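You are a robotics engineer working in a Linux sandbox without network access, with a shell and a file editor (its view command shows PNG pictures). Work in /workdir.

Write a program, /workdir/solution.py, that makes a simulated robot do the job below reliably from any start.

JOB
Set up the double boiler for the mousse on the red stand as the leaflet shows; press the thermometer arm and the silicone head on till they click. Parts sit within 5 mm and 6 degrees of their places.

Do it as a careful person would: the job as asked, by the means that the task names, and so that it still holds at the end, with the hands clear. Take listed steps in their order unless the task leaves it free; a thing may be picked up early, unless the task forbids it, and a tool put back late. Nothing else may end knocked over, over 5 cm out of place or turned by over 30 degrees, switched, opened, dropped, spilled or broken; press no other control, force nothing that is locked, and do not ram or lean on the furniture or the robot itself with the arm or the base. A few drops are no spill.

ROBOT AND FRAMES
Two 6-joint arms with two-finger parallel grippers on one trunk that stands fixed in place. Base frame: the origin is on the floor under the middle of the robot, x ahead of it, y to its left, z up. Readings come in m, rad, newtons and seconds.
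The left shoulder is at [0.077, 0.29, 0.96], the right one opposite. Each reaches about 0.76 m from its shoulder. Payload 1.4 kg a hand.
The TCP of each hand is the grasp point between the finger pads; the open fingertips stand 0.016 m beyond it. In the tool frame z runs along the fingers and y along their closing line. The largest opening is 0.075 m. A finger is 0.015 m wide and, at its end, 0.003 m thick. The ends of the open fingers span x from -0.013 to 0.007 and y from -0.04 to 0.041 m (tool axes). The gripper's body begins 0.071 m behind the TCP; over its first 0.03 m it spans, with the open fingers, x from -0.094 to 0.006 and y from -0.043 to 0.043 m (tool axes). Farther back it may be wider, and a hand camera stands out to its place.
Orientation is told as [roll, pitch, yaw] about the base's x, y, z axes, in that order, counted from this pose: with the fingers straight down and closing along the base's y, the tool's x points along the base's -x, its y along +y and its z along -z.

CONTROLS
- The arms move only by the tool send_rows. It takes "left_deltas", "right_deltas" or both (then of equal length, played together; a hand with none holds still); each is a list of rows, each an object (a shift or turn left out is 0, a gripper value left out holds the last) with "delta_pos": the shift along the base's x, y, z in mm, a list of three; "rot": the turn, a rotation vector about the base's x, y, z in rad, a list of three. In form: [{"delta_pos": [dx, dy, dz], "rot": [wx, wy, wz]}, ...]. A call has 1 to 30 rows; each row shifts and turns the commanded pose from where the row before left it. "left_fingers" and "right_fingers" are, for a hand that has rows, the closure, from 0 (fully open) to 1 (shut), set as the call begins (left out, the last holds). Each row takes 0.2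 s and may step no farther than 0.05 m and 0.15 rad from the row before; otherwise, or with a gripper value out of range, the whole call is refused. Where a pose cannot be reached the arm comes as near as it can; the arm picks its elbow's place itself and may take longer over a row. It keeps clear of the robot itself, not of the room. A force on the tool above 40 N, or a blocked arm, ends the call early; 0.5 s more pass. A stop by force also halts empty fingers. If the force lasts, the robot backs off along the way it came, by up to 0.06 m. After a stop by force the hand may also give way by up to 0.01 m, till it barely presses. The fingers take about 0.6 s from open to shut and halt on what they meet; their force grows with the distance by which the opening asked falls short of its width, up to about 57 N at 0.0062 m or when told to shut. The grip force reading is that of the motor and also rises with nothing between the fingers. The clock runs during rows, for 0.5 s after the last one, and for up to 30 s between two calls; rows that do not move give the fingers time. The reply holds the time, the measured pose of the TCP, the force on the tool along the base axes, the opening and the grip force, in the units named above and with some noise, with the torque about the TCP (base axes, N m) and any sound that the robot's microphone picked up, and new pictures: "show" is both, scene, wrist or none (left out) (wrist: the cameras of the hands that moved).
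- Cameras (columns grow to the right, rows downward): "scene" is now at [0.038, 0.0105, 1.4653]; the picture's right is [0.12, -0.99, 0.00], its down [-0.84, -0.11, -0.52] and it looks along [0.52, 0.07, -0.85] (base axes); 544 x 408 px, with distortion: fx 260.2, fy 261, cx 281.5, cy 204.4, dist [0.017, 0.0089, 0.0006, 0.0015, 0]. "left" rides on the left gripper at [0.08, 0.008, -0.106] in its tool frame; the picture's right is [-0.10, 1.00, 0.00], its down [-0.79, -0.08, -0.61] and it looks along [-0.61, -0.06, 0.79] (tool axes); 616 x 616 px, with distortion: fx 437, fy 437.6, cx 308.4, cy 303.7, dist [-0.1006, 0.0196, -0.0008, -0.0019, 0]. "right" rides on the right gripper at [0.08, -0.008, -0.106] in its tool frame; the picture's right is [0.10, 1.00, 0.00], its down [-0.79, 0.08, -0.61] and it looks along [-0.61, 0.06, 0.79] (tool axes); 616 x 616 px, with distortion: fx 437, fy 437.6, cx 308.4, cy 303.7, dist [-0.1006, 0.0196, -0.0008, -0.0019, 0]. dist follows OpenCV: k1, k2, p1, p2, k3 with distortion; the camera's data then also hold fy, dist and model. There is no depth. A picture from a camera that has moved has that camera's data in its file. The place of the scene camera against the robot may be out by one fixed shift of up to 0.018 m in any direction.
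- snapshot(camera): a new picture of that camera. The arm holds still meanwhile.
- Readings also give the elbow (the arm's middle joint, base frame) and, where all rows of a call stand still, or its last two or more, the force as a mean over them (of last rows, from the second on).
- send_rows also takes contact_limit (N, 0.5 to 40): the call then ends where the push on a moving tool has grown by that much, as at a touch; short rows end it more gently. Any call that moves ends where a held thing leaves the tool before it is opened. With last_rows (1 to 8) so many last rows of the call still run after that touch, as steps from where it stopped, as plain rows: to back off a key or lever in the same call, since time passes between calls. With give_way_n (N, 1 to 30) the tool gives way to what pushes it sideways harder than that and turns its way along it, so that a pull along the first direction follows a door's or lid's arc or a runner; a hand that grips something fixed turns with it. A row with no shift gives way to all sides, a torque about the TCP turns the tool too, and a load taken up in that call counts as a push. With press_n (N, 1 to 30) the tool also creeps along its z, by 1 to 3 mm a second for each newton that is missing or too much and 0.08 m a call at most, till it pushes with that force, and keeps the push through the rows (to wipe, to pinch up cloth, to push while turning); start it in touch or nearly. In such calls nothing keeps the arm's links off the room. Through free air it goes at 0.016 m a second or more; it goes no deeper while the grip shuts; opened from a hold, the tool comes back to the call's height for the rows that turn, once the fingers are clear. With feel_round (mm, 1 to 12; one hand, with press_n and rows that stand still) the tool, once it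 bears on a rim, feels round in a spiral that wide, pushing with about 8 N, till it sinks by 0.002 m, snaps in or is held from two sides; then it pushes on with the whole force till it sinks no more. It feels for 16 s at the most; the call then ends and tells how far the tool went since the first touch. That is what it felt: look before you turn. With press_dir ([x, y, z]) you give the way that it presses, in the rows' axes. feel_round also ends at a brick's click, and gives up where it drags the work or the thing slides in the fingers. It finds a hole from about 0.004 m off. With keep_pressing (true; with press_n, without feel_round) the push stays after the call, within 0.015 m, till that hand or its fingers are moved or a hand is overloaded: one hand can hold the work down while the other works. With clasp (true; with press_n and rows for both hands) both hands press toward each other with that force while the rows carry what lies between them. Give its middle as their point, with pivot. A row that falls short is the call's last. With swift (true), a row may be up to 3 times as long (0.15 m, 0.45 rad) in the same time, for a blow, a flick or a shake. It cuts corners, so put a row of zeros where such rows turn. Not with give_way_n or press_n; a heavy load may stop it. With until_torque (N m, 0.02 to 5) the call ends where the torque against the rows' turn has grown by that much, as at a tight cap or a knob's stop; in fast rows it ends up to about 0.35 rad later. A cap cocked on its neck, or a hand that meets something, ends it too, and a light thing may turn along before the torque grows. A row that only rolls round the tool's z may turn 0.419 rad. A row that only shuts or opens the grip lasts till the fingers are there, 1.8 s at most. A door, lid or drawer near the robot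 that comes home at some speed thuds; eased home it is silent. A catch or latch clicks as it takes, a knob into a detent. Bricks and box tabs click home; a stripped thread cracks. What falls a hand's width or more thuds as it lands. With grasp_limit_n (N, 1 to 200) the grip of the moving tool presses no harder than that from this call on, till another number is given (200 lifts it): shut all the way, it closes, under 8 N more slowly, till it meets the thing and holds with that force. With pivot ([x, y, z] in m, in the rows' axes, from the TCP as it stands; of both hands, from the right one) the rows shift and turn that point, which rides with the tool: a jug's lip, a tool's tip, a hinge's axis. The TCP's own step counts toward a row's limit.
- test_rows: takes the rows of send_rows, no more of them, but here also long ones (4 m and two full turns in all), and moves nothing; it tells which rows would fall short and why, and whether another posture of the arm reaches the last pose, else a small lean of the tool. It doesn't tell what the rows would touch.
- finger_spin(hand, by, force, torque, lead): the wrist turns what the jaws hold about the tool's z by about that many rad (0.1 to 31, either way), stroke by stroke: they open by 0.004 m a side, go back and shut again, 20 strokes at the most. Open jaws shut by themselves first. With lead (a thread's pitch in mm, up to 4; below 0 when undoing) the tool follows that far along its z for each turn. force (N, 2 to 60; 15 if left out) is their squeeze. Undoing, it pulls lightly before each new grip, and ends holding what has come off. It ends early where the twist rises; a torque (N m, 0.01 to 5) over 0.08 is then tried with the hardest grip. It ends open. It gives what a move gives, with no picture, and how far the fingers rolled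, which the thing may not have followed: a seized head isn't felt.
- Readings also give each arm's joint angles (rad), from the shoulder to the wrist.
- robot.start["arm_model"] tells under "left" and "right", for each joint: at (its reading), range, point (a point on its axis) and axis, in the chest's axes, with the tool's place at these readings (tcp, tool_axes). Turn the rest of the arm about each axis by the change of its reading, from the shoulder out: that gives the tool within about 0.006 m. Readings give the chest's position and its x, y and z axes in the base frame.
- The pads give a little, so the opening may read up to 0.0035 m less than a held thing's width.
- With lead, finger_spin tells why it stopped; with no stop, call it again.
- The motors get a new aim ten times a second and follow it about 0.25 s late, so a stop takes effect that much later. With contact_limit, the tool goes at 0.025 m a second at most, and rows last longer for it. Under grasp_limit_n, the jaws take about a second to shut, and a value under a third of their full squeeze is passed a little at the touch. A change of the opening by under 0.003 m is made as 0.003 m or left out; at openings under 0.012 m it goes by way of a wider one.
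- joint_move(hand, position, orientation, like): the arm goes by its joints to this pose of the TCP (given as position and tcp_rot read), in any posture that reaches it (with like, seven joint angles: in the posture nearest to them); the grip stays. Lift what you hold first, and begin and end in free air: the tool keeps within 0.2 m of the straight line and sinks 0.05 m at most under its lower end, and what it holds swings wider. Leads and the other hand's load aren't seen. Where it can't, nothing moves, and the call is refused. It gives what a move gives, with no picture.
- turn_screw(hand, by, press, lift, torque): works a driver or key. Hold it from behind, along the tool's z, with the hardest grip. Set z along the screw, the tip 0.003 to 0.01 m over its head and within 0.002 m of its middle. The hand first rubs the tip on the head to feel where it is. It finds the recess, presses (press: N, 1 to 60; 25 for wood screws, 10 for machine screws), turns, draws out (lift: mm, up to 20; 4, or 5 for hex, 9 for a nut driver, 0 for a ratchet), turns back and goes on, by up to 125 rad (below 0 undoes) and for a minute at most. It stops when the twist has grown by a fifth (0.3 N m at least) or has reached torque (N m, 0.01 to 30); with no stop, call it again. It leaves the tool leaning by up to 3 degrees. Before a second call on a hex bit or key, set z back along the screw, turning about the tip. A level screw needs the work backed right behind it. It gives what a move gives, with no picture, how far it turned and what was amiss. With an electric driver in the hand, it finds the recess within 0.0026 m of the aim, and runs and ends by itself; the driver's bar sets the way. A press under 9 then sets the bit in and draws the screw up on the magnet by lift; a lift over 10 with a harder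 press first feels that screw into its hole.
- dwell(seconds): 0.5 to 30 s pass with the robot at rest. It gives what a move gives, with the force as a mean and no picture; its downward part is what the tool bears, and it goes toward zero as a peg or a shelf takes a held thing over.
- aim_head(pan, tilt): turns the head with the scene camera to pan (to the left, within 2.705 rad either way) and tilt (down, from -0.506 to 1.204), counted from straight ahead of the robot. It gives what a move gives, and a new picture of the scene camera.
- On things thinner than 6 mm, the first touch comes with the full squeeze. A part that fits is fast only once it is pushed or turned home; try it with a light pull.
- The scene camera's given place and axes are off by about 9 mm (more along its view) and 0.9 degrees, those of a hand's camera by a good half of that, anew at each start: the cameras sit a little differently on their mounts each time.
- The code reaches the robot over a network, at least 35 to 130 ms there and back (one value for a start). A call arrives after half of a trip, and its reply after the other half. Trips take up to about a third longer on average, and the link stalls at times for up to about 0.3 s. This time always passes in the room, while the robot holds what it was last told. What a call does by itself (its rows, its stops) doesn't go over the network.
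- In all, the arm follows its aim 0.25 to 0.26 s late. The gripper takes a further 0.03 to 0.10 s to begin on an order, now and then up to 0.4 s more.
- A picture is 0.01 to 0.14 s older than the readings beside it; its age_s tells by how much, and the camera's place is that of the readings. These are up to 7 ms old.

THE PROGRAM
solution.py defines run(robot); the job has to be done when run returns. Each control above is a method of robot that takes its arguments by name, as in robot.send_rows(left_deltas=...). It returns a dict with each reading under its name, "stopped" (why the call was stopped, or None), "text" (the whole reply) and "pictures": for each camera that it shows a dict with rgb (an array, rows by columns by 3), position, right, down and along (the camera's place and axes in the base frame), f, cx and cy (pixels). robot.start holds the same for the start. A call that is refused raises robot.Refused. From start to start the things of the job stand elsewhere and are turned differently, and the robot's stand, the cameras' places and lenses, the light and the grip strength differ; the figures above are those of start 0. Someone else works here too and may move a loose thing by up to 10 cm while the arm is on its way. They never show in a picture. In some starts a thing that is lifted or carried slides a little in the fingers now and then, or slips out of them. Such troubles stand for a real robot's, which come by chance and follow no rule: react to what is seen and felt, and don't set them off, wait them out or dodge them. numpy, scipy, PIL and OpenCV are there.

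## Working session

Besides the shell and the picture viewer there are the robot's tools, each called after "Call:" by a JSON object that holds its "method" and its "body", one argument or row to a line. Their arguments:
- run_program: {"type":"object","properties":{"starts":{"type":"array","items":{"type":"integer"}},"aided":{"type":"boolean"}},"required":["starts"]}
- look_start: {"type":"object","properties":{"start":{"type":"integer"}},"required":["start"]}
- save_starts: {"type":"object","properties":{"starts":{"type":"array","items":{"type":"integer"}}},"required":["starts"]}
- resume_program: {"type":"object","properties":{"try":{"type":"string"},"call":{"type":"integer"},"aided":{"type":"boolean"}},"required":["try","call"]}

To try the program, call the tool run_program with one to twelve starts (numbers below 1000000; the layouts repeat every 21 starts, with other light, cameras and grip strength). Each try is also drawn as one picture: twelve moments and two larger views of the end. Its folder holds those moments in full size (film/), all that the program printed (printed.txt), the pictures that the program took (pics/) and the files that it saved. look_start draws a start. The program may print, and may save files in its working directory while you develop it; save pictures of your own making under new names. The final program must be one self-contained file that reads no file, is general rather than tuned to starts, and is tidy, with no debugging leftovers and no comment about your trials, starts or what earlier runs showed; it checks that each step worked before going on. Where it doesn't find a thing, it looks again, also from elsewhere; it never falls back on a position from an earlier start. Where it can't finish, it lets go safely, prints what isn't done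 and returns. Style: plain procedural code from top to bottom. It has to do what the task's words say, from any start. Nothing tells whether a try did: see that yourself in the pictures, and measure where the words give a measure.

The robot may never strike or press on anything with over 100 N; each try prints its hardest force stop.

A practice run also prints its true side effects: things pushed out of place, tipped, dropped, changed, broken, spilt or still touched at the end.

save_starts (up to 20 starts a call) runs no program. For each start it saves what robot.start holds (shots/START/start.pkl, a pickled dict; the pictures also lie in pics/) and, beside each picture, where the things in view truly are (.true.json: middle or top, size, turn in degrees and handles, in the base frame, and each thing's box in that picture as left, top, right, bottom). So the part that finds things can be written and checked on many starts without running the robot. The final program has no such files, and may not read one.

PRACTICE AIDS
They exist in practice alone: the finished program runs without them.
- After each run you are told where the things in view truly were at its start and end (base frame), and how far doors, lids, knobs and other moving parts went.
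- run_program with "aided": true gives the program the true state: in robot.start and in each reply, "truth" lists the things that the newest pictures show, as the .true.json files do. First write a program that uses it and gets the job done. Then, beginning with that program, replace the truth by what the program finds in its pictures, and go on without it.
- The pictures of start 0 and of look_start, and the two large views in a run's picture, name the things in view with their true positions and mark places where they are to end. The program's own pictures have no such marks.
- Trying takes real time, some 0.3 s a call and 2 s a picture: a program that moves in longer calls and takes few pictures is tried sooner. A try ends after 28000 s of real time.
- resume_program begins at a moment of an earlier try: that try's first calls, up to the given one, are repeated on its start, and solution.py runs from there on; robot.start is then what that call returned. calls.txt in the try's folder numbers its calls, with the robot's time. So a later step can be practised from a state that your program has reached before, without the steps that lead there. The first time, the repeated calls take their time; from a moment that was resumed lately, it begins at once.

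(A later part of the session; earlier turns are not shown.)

View /workdir/dev/v.jpg

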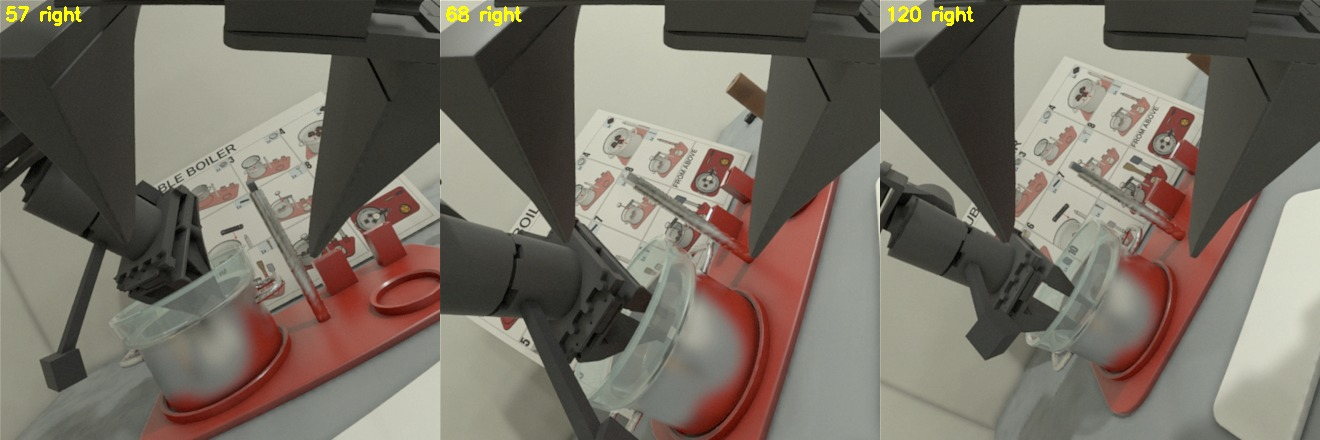

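```bash
cd /workdir && wc -l src/* && cat src/00_head* src/10_geom* src/20_shapes*
```

```text
   45 src/00_head.py
  118 src/10_geom.py
  219 src/20_shapes.py
  183 src/30_state.py
  249 src/40_vision.py
  330 src/50_plan.py
  149 src/60_motion.py
  349 src/70_find.py
  201 src/80_skills.py
   76 src/90_run.py
 1919 total
"""Sets up the double boiler on the red stand as the leaflet shows.

The outlines of the known parts are fitted to the pictures. One Kalman filter keeps the
places of all things together with the errors of the arms and cameras. Each part is picked
up, seen again in the fingers, brought over its place, put in and checked.
Frames are 4 x 4 matrices in metres; shapes are written in millimetres.
"""
from functools import lru_cache
from itertools import permutations
from types import SimpleNamespace

import cv2
import numpy as np
from scipy.sparse.csgraph import dijkstra
from scipy.spatial import ConvexHull
from scipy.spatial.transform import Rotation

X, Y, UP = np.eye(3)
TABLE = 0.74
SIDE = {"left": 1.0, "right": -1.0}
OTHER = {"left": "right", "right": "left"}

# The arm: link lengths, joint ranges, stiffness (N m / rad) and the lead that overcomes friction (rad).
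UPPER_ARM, WRIST = 0.264, 0.074
FOREARM = np.array([-0.06, 0, 0.245])
TOOL = np.array([0.044, 0, 0.1663])
LOWEST = np.array([-1.3, -0.7, 0.42, -1.48, 0.1, -2.0])
HIGHEST = np.array([1.5, 1.95, 2.7, 1.49, 3.04, 2.0])
LINK_MASS = np.array([1.47, 0.98, 0.47, 0.40, 0.75])
STIFFNESS = np.array([80.0, 80, 80, 10, 10, 10])
FRICTION = np.array([5, 20, 16, 16, 10, 11]) / 1000
MOST_BIAS = np.array([12, 25, 30, 40, 35, 30]) / 1000
OPEN = 0.075
FINGERTIP = 0.012 * UP
HOLDER = np.array([0.1045, 0.0677, 0.013])

# Sections of a finger: z, front x, back x, inner y, outer y (mm, y from the pad).
FINGER = np.array([(-70, 5.5, -88, 5, 23), (-45, 5.4, -62.3, 3.55, 20.94), (-12.54, 5.23, -29.59, 0.83, 7.55),
                   (1.68, 5.16, -19, 0.46, 5.06), (14.52, 5.1, -5.65, 0.12, 2.81)])


class Setback(Exception):
    """A step did not work out."""


# ---------------------------------------------------------------- frames and kinematics

def rx(a):
    c, s = np.cos(a), np.sin(a)
    return np.array([[1, 0, 0], [0, c, -s], [0, s, c]])


def ry(a):
    c, s = np.cos(a), np.sin(a)
    return np.array([[c, 0, s], [0, 1, 0], [-s, 0, c]])


def rz(a):
    c, s = np.cos(a), np.sin(a)
    return np.array([[c, -s, 0], [s, c, 0], [0, 0, 1]])


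def frame(p=(0, 0, 0), R=None):
    T = np.eye(4)
    T[:3, 3] = p
    if R is not None:
        T[:3, :3] = R
    return T


def inverse(T):
    return frame(-T[:3, :3].T @ T[:3, 3], T[:3, :3].T)


def apply(T, points):
    return np.asarray(points) @ T[:3, :3].T + T[:3, 3]


def shifted(T, by):
    return frame(T[:3, 3] + by, T[:3, :3])


def twist(d):
    """The frame of a small shift d[:3] and turn d[3:]."""
    return frame(d[:3], cv2.Rodrigues(np.array(d[3:], float))[0])


def untwist(T):
    return np.r_[T[:3, 3], Rotation.from_matrix(T[:3, :3]).as_rotvec()]


def adjoint(T):
    """Takes a small motion told in the frame T into the frame that T is told in."""
    A = np.zeros((6, 6))
    A[:3, :3] = A[3:, 3:] = T[:3, :3]
    A[:3, 3:] = np.cross(T[:3, 3], T[:3, :3].T).T
    return A


def unit(v):
    return v / (np.linalg.norm(v, axis=-1, keepdims=True) + 1e-12)


def turn_onto(a, b):
    """The least turn that takes the direction a to the direction b."""
    axis = np.cross(a, b)
    return cv2.Rodrigues(unit(axis) * np.arctan2(np.linalg.norm(axis), a @ b))[0]


def turned(T, R, about):
    return frame(about + R @ (T[:3, 3] - about), R @ T[:3, :3])


def joint_frames(hand, q):
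    """Points and axes of the six joints, and the frame of the tool."""
    s = SIDE[hand]
    base = np.array([0.06, 0.3 * s, 0.96])
    R = rz(-s * q[0])
    across = R[:, 1]
    shoulder = base + 0.02 * R[:, 0]
    R = R @ ry(q[1])
    elbow = shoulder + UPPER_ARM * R[:, 2]
    R = R @ ry(q[2])
    wrist = elbow + R @ FOREARM
    R = R @ ry(q[3])
    centre = wrist + WRIST * R[:, 2]
    swing = -s * R[:, 0]
    R = R @ rx(-s * (q[4] - np.pi / 2)) @ rz(-s * q[5])
    points = np.array([base, shoulder, elbow, wrist, centre, centre])
    axes = np.array([-s * UP, across, across, across, swing, -s * R[:, 2]])
    return points, axes, frame(centre + R @ TOOL, R)


def forward(hand, q):
    return joint_frames(hand, q)[2]


def jacobian(hand, q, point=None):
    """Shift of a point on the tool, and the tool's turn, for each joint (base axes)."""
    points, axes, T = joint_frames(hand, q)
    point = T[:3, 3] if point is None else point
    return np.vstack([np.cross(axes, point - points).T, axes.T])


def joints_for(hand, T):
    """Joint angles for one or many tool frames; beyond reach the elbow angle falls below its range."""
    s = SIDE[hand]
    R = T[..., :3, :3]
    x, y, z = np.moveaxis(T[..., :3, 3] - R @ TOOL - [0.06, 0.3 * s, 0.96], -1, 0)
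    pan = np.arctan2(y, x)
    cos, sin = np.cos(pan)[..., None], np.sin(pan)[..., None]
    ahead, across = cos * R[..., 0, :] + sin * R[..., 1, :], cos * R[..., 1, :] - sin * R[..., 0, :]
    pitch = np.arctan2(ahead[..., 2], R[..., 2, 2]) % (2 * np.pi)
    swing = -np.arcsin(np.clip(across[..., 2], -1, 1))
    roll = np.arctan2(across[..., 0], across[..., 1])
    out, up = np.hypot(x, y) - 0.02 - WRIST * np.sin(pitch), z - WRIST * np.cos(pitch)
    fore, crook = np.linalg.norm(FOREARM), np.arctan2(-FOREARM[0], FOREARM[2])
    k = (out * out + up * up - UPPER_ARM ** 2 - fore ** 2) / (2 * UPPER_ARM * fore)
    bend = np.arccos(np.clip(k, -1, 1)) - np.maximum(k - 1, 0)
    lift = np.arctan2(out, up) - np.arctan2(fore * np.sin(bend), UPPER_ARM + fore * np.cos(bend))
    return np.stack([-s * pan, lift, bend + crook, pitch - lift - bend - crook, np.pi / 2 - s * swing, -s * roll], -1)


# ---------------------------------------------------------------- shapes of the things

def loft(rings, hides=True, spacing=2.0, crease=0.6):
    """A surface through rings of points: samples of its edges, and its hull for telling what it hides.

    A sample holds its place, its direction, the normals of its two faces, whether it is sharp, and its length.
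    """
    rings = np.array(rings, float) / 1000
    V = np.concatenate([0 * rings[:1] + rings[0].mean(0), rings, 0 * rings[:1] + rings[-1].mean(0)])
    W = np.roll(V, -1, 1)
    N = unit(np.cross(W[1:] - V[:-1], V[1:] - W[:-1]) * 1e6)
    a, b, n1, n2 = [np.vstack([around.reshape(-1, 3), along.reshape(-1, 3)]) for around, along in
                    [(V[1:-1], V[1:-2]), (W[1:-1], V[2:-1]), (N[:-1], N[1:-1]), (N[1:], np.roll(N, 1, 1)[1:-1])]]
    length = np.linalg.norm(b - a, axis=1)
    n = np.maximum(1, (1000 * length / spacing + 0.377).astype(int))
    i = np.repeat(np.arange(len(n)), n)
    share = (np.arange(len(i)) - (np.cumsum(n) - n)[i] + 0.5) / n[i]
    sharp = (n1 * n2).sum(1) < np.cos(crease)
    edges = np.c_[a[i] + (b - a)[i] * share[:, None], np.c_[unit(b - a), n1, n2, sharp, length / n][i]]
    corners = rings[:, ::max(1, rings.shape[1] // 24)].reshape(-1, 3)
    return edges, [np.unique(ConvexHull(corners).equations.round(5), axis=0)] if hides else []


def lathe(profile, x=0, y=0, n=48, **options):
    a = np.arange(n) * 2 * np.pi / n
    return loft([np.c_[x + r * np.cos(a), y + r * np.sin(a), z + 0 * a] for r, z in profile], **options)


def block(profile, x=0, y=0, **options):
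    corners = [(1, 1), (-1, 1), (-1, -1), (1, -1)]
    return loft([[(x + a * u / 2, y + b * v / 2, z) for a, b in corners] for u, v, z in profile], **options)


def plate(u, v, height, radii):
    corners = [(1, 1), (-1, 1), (-1, -1), (1, -1)]
    return loft([[(a * (u / 2 - r) + (r - inset) * np.cos(t), b * (v / 2 - r) + (r - inset) * np.sin(t), z)
                  for i, ((a, b), r) in enumerate(zip(corners, radii)) for t in np.linspace(i, i + 1, 8) * np.pi / 2]
                 for inset, z in [(1, 0), (0, 1), (0, height - 1), (1, height)]], spacing=4, crease=1)


def pot_handle(side):
    half = [(22, 61)] + [(11 + 11 * np.cos(a), 77 + 11 * np.sin(a)) for a in np.linspace(0, np.pi / 2, 5)]
    path = side * np.array(half + [(-x, y) for x, y in half[::-1]])
    a = np.arange(12) * np.pi / 6
    return loft([np.c_[x - 2.6 * dy * np.cos(a), y + 2.6 * dx * np.cos(a), 56 + 2.6 * np.sin(a)]
                 for (x, y), (dx, dy) in zip(path, unit(np.gradient(path, axis=0)))], hides=False, crease=3)


def above(piece, z, hides=True):
    """Only those edges of a piece that lie above z."""
    return piece[0][piece[0][:, 2] > z / 1000], piece[1] if hides else []


def box(u, v, bottom, top, x=0, y=0, corner=0, wall=1e4, lean=0):
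    """A solid to keep clear of: its frame, then its half sizes, corner radius, wall and padding."""
    middle = np.array([x, y, (bottom + top) / 2]) / 1000
    return frame(middle, ry(lean)), np.array([u / 2, v / 2, (top - bottom) / 2, corner, wall, 0]) / 1000


def drum(r, bottom, top, x=0, y=0, wall=1e4):
    return box(2 * r, 2 * r, bottom, top, x, y, r, wall)


def grips(centre, closing, down, past, width, cost=0.0, pitches=range(-40, 51, 5), best=15):
    """Ways to pinch a thing from above, for both senses of the closing line and many leans of the tool.

    The fingertips end `past` mm below the centre.
    """
    found = []
    centre, down = np.array(centre) / 1000, np.array(down, float)
    for y in (closing, -closing):
        for pitch in pitches:
            R = np.c_[np.cross(y, down), y, down] @ ry(-np.radians(pitch))
            pad = np.array([-0.3 * past, 0, 16 - past]) / 1000
            tips = (np.array([[0.005, 0, 0.016], [-0.005, 0, 0.016]]) - pad) @ R.T @ down
            tool = frame(centre - R @ pad + (past / 1000 - tips.max()) * down, R)
            found.append(SimpleNamespace(tool=tool, centre=centre, width=width / 1000,
                                         cost=cost + ((pitch - best) / 50) ** 2))
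    return found


def kind(pieces, solids=(), flat=False, **facts):
    """What is known of a sort of thing.

    turns: how often it looks alike in a full turn; rests: the turns about its y in which it can lie;
    lead: how deep it goes into its place; play: how far off it may be on entering; press: the push that seats it.
    """
    edges = np.vstack([piece[0] for piece in pieces])
    size = np.ptp(edges[:, :3], axis=0)
    points = edges[:1, :3]
    apart = np.full(len(edges), np.inf)
    for _ in range(70):
        apart = np.minimum(apart, np.linalg.norm(edges[:, :3] - points[-1], axis=1))
        points = np.vstack([points, edges[apart.argmax(), :3]])
    usual = dict(turns=1, yaws=np.pi, rests=[0], floor=0.0, colour=(0, 0, 0), grips=[], mass=0.02, squeeze=200,
                 lead=0.0, play=0.001, press=2, clicks=False, vessel=False, glass=False, mouth=None, match=0.55)
    hulls = sum([piece[1] for piece in pieces], [])
    core = points[np.random.default_rng(0).integers(len(points), size=(3, 1500))].mean(0)
    core = core[np.any([(core @ faces[:, :3].T + faces[:, 3] < 0).all(1) for faces in hulls], 0)][:70]
    screens = hulls[:1] if "mouth" in facts else hulls[int(flat):]
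    return SimpleNamespace(edges=edges, hulls=hulls, screens=screens, solids=solids, points=points, core=core, flat=flat,
                           middle=edges[:, :3].min(0) + size / 2, radius=np.linalg.norm(size) / 2, **{**usual, **facts})


def flat_grips(thickness, stations):
    """Grips on the narrow sides of a flat utensil, at stations of (z, width, cost)."""
    return sum([grips((0, 0, z), Y, X, thickness / 2 - 1, width, cost) for z, width, cost in stations], [])


def catalogue():
    stand = kind(
        [plate(170, 340, 6, [42, 42, 20.7, 20.7]),
         above(lathe([(72.2, 6), (72.2, 13.9), (68, 13.9), (66.3, 11), (66.3, 6)], 0, 82.5, n=96), 6.1, False),
         above(lathe([(32.7, 6), (32.7, 13.9), (28.7, 13.9), (27.3, 11), (27.3, 6)], -40.8, -97.4), 6.1, False),
         above(lathe([(7, 6), (7, 149)], 0, -27.75, n=24), 6.1),
         block([(8, 8, 149), (8, 8, 160.3), (4.2, 4.2, 163)], 0, -27.75),
         above(block([(14.6, 34.7, 6), (14.6, 34.7, 49), (9.8, 29.9, 49), (6.6, 26.7, 46)], 52, -67.5), 6.1),
         above(block([(17.5, 28.7, 6), (17.5, 28.7, 49), (12.7, 23.9, 49), (9.5, 20.7, 46)], 52, -132.5), 6.1)],
        [box(170, 340, -10, 6, corner=20), drum(72.2, 0, 14, 0, 82.5, 6), drum(32.7, 0, 14, -40.8, -97.4, 5.4),
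         drum(7, 0, 163, 0, -27.75), box(14.6, 34.7, 0, 49, 52, -67.5), box(17.5, 28.7, 0, 49, 52, -132.5)],
        flat=True, colour=(-0.45, 0.7, -0.33))
    lean = np.radians(35)
    leaflet = kind(
        [loft([np.array([(2, 210, z), (-2, 210, z), (-2, -210, z), (2, -210, z)]) @ ry(lean).T + [-3, 0, 133]
               for z in (-161, 161)], spacing=6)],
        [box(14, 430, -28, 299, lean=lean), box(193, 420, 0, 3)], colour=(0.35, 0.05, -0.06), yaws=0.6)
    platter = kind([plate(60, 180, 8, [12.5] * 4)], [box(60, 180, -10, 8, corner=12)],
                   flat=True, turns=2, colour=(0.45, 0.03, -0.05))
    rest = kind(
        [block([(280, 200, 0), (280, 200, 8)], spacing=4), lathe([(15.7, 8), (15.7, 107)], 104.5, 67.7, n=32)],
        [box(280, 200, -10, 8), drum(16, 0, 107, 104.5, 67.7, 10), box(8, 110, 0, 20, 51, -41.5),
         box(8, 110, 0, 20, -70, -41.5), box(8, 66, 0, 20, -62, 62), box(8, 66, 0, 20, -102, 62)],
        flat=True, colour=(-0.5, 0.2, -0.21))
    sag = ry(np.radians(11))
    pot = kind(
        [lathe([(57, 0), (62.3, 2.3), (64.6, 7.5), (64.6, 69)], n=72, crease=3),
         lathe([(65.3 + 3.5 * np.cos(a), 69.6 + 2.4 * np.sin(a)) for a in np.radians(range(-90, 200, 30))], n=72, crease=3),
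         above(lathe([(60.3, 0), (60.3, 5.9)], n=72), 1, False), pot_handle(1), pot_handle(-1)],
        [drum(65, 0, 71, wall=3), drum(68.5, 68, 71, wall=6), drum(62, 0, 3),
         box(50, 26, 53, 59, 0, 78), box(50, 26, 53, 59, 0, -78)],
        grips=sum([grips(rz(a) @ [63.5, 0, 62], rz(a) @ sag @ X, rz(a) @ sag @ -UP, 14, 7, 0, range(0, 51, 10), 20)
                   for a in np.radians(range(-50, 51, 10))], []),
        turns=2, mass=0.3, lead=0.008, play=0.0015, press=3, vessel=True, mouth=(0.0635, 0.071), match=0.5,
        colour=(-0.1, 0.03, -0.03))
    bowl = kind(
        [lathe([(36, 0), (57.6, 12.5), (58.5, 36.6)], n=72, crease=3),
         lathe([(58.5, 36.6), (71.3, 41.3), (72.2, 62.4)], n=72, crease=3),
         lathe([(76.3, 62.4), (76.3, 66), (71.6, 66), (71.6, 62.4)], n=72)],
        [drum(45, 0, 4), drum(59, 4, 40, wall=5), drum(72, 37, 43, wall=17), drum(74, 40, 66, wall=4)],
        grips=grips((73.5, 0, 58), ry(0.05) @ X, ry(0.05) @ -UP, 11, 5, pitches=range(0, 66, 5), best=20),
        turns=24, mass=0.25, lead=0.038, play=0.0015, press=3, vessel=True, glass=True)
    cup = kind(
        [lathe([(23, 0), (25.1, 0.9), (26, 3), (26, 42), (22.8, 42), (22.8, 30)], crease=1)], [drum(26, 0, 42)],
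        grips=grips((0, 0, 29), Y, -UP, 13, 52, pitches=range(-20, 51, 5), best=20),
        turns=24, mass=0.08, squeeze=20, lead=0.008, vessel=True, colour=(-0.1, 0.24, -0.45))
    chunk = kind(
        [block([(26, 26, 0), (26, 26, 5), (20.8, 20.8, 15.2)], spacing=1.5)], [box(26, 26, 0, 6), box(23, 23, 0, 15)],
        grips=grips((0, 0, 5), Y, -UP, 3.5, 26, best=20) + grips((0, 0, 5), Y, UP, 6, 26, 1)
        + grips((0, 0, 5), Y, X, 6, 26, 1),
        turns=4, rests=[0, 104, 180], mass=0.01, squeeze=15, colour=(-0.75, 0.16, -0.12))
    arm = kind(
        [block([(17.7, 75.8, 0), (17.7, 75.8, 14)], 0, 29), lathe([(10.3, 0), (10.3, 14), (6, 14), (2.5, 10)], 0, 75.3, n=32),
         above(block([(8, 8, 10), (8, 8, 14)]), 13.9, False)],
        [box(17.7, 76, 0, 14, 0, 29), drum(10.3, 0, 14, 0, 75.3)],
        grips=sum([grips((0, y, 7), X, down, 5, 17.7, y / 20) for y in (1, 15, 35, 55) for down in (UP, -UP)]
                  + [grips((0, 30, 7), UP, down, 6, 14, 4) for down in (X, -X)], []),
        rests=[0, 90, -90, 180], lead=0.014, play=0.0007, press=3, clicks=True, colour=(-0.8, 0.02, -0.01))
    thermometer = kind(
        [lathe([(0.5, 0), (1.55, 2), (1.55, 94)], n=16, crease=1), lathe([(4.7, 94), (4.7, 104)], n=24),
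         lathe([(19.4, 104), (19.4, 114)])],
        [drum(2, 0, 104), drum(19.4, 104, 114)],
        grips=sum([grips((0, 0, 109), Y, ry(a) @ -UP, 8, 38.8, pitches=[15]) for a in np.radians(range(0, 181, 6))], [])
        + sum([grips((0, 0, z), Y, ry(a) @ -UP, 4, 3, 4, pitches=[15])
               for z in (25, 85) for a in np.radians(range(60, 181, 10))], []),
        turns=36, rests=[80, 155, 180], squeeze=30, lead=0.094, press=1)
    handle = kind(
        [block([(5.7, 14, 0), (9, 20, 6), (9, 20, 148.5)]), block([(4, 12.7, 148.5), (4, 12.7, 172), (2.5, 8, 177)])],
        [box(9, 20, 0, 148.5), box(4, 12.7, 148, 177)],
        grips=flat_grips(9, [(138, 20, 0), (120, 20, 0.3), (100, 20, 1), (70, 20, 1), (45, 20, 1.5)]),
        turns=2, rests=[90], floor=0.02, lead=0.043, play=0.0007, press=4, colour=(0.58, 0.02, -0.01))
    head = kind(
        [block([(11, 39.7, 0), (11, 50, 5.1), (11, 50, 45.5), (5.1, 50, 67.8), (3.6, 39.8, 76)])], [box(11, 50, 0, 76)],
        grips=flat_grips(11, [(16, 50, 0.2), (26, 50, 0), (34, 50, 0), (42, 50, 0.2)]),
        turns=2, rests=[90], floor=0.02, lead=0.028, play=0.0007, press=3, clicks=True, colour=(0.05, -0.02, 0.095))
    beech = kind(
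        [block([(5.6, 17.5, 0), (6, 26, 6), (6, 26, 130)]),
         block([(6, 26, 130), (5.5, 44.5, 174), (5.5, 48.4, 222), (5.5, 37.5, 230)])],
        [box(6, 26, 0, 135), box(6, 38, 135, 160), box(6, 47, 160, 230)],
        grips=flat_grips(6, [(212, 47.6, 0.2), (198, 46.5, 0), (184, 45.3, 0), (118, 26, 0), (90, 26, 0.5), (60, 26, 1.5)]),
        turns=2, rests=[90], floor=0.02, lead=0.043, play=0.0007, press=4, colour=(0.3, 0.16, -0.27))
    return {"stand": stand, "leaflet": leaflet, "rest": rest, "platter": platter, "pot": pot, "bowl": bowl, "cup": cup,
            "beech spatula": beech, "spatula handle": handle, "silicone head": head, "thermometer arm": arm,
            "chunk 1": chunk, "chunk 2": chunk, "chunk 3": chunk, "thermometer": thermometer}


def leaflet_steps():
    """The parts in the leaflet's order, each with the thing that it goes on and its frame on that thing."""
    steps = [("pot", "stand", (0, 82.5, 8), 0), ("bowl", "pot", (0, 0, 34), 0)]
    steps += [(f"chunk {i + 1}", "stand", rz(a) @ [0, 24, 0] + [0, 82.5, 47], a)
              for i, a in enumerate(np.radians([-120, 120, 0]))]
    steps += [("cup", "stand", (-40.8, -97.4, 7.5), 0), ("thermometer arm", "stand", (0, -27.75, 149), 0),
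              ("thermometer", "thermometer arm", (0, 75.3, -80), 0), ("spatula handle", "stand", (52, -132.5, 7.5), 0),
              ("silicone head", "spatula handle", (0, 0, 149), 0), ("beech spatula", "stand", (52, -67.5, 7.5), 0)]
    return {name: (base, frame(np.array(p) / 1000, rz(a))) for name, base, p, a in steps}


@lru_cache(maxsize=None)
def finger_shape(width):
    pieces = []
    for side in (1, -1):
        rings = [[(x, side * (500 * width + y), z) for x, y in
                  [(front, outer), (back, min(outer, inner + 3)), (back, inner), (front, inner)][::side]]
                 for z, front, back, inner, outer in FINGER]
        edges, hulls = above(loft(rings, spacing=1, crease=3), -40)
        edges[edges[:, 2] > 0.01, 13] *= 3
        pieces.append((edges, hulls))
    return kind(pieces)
```

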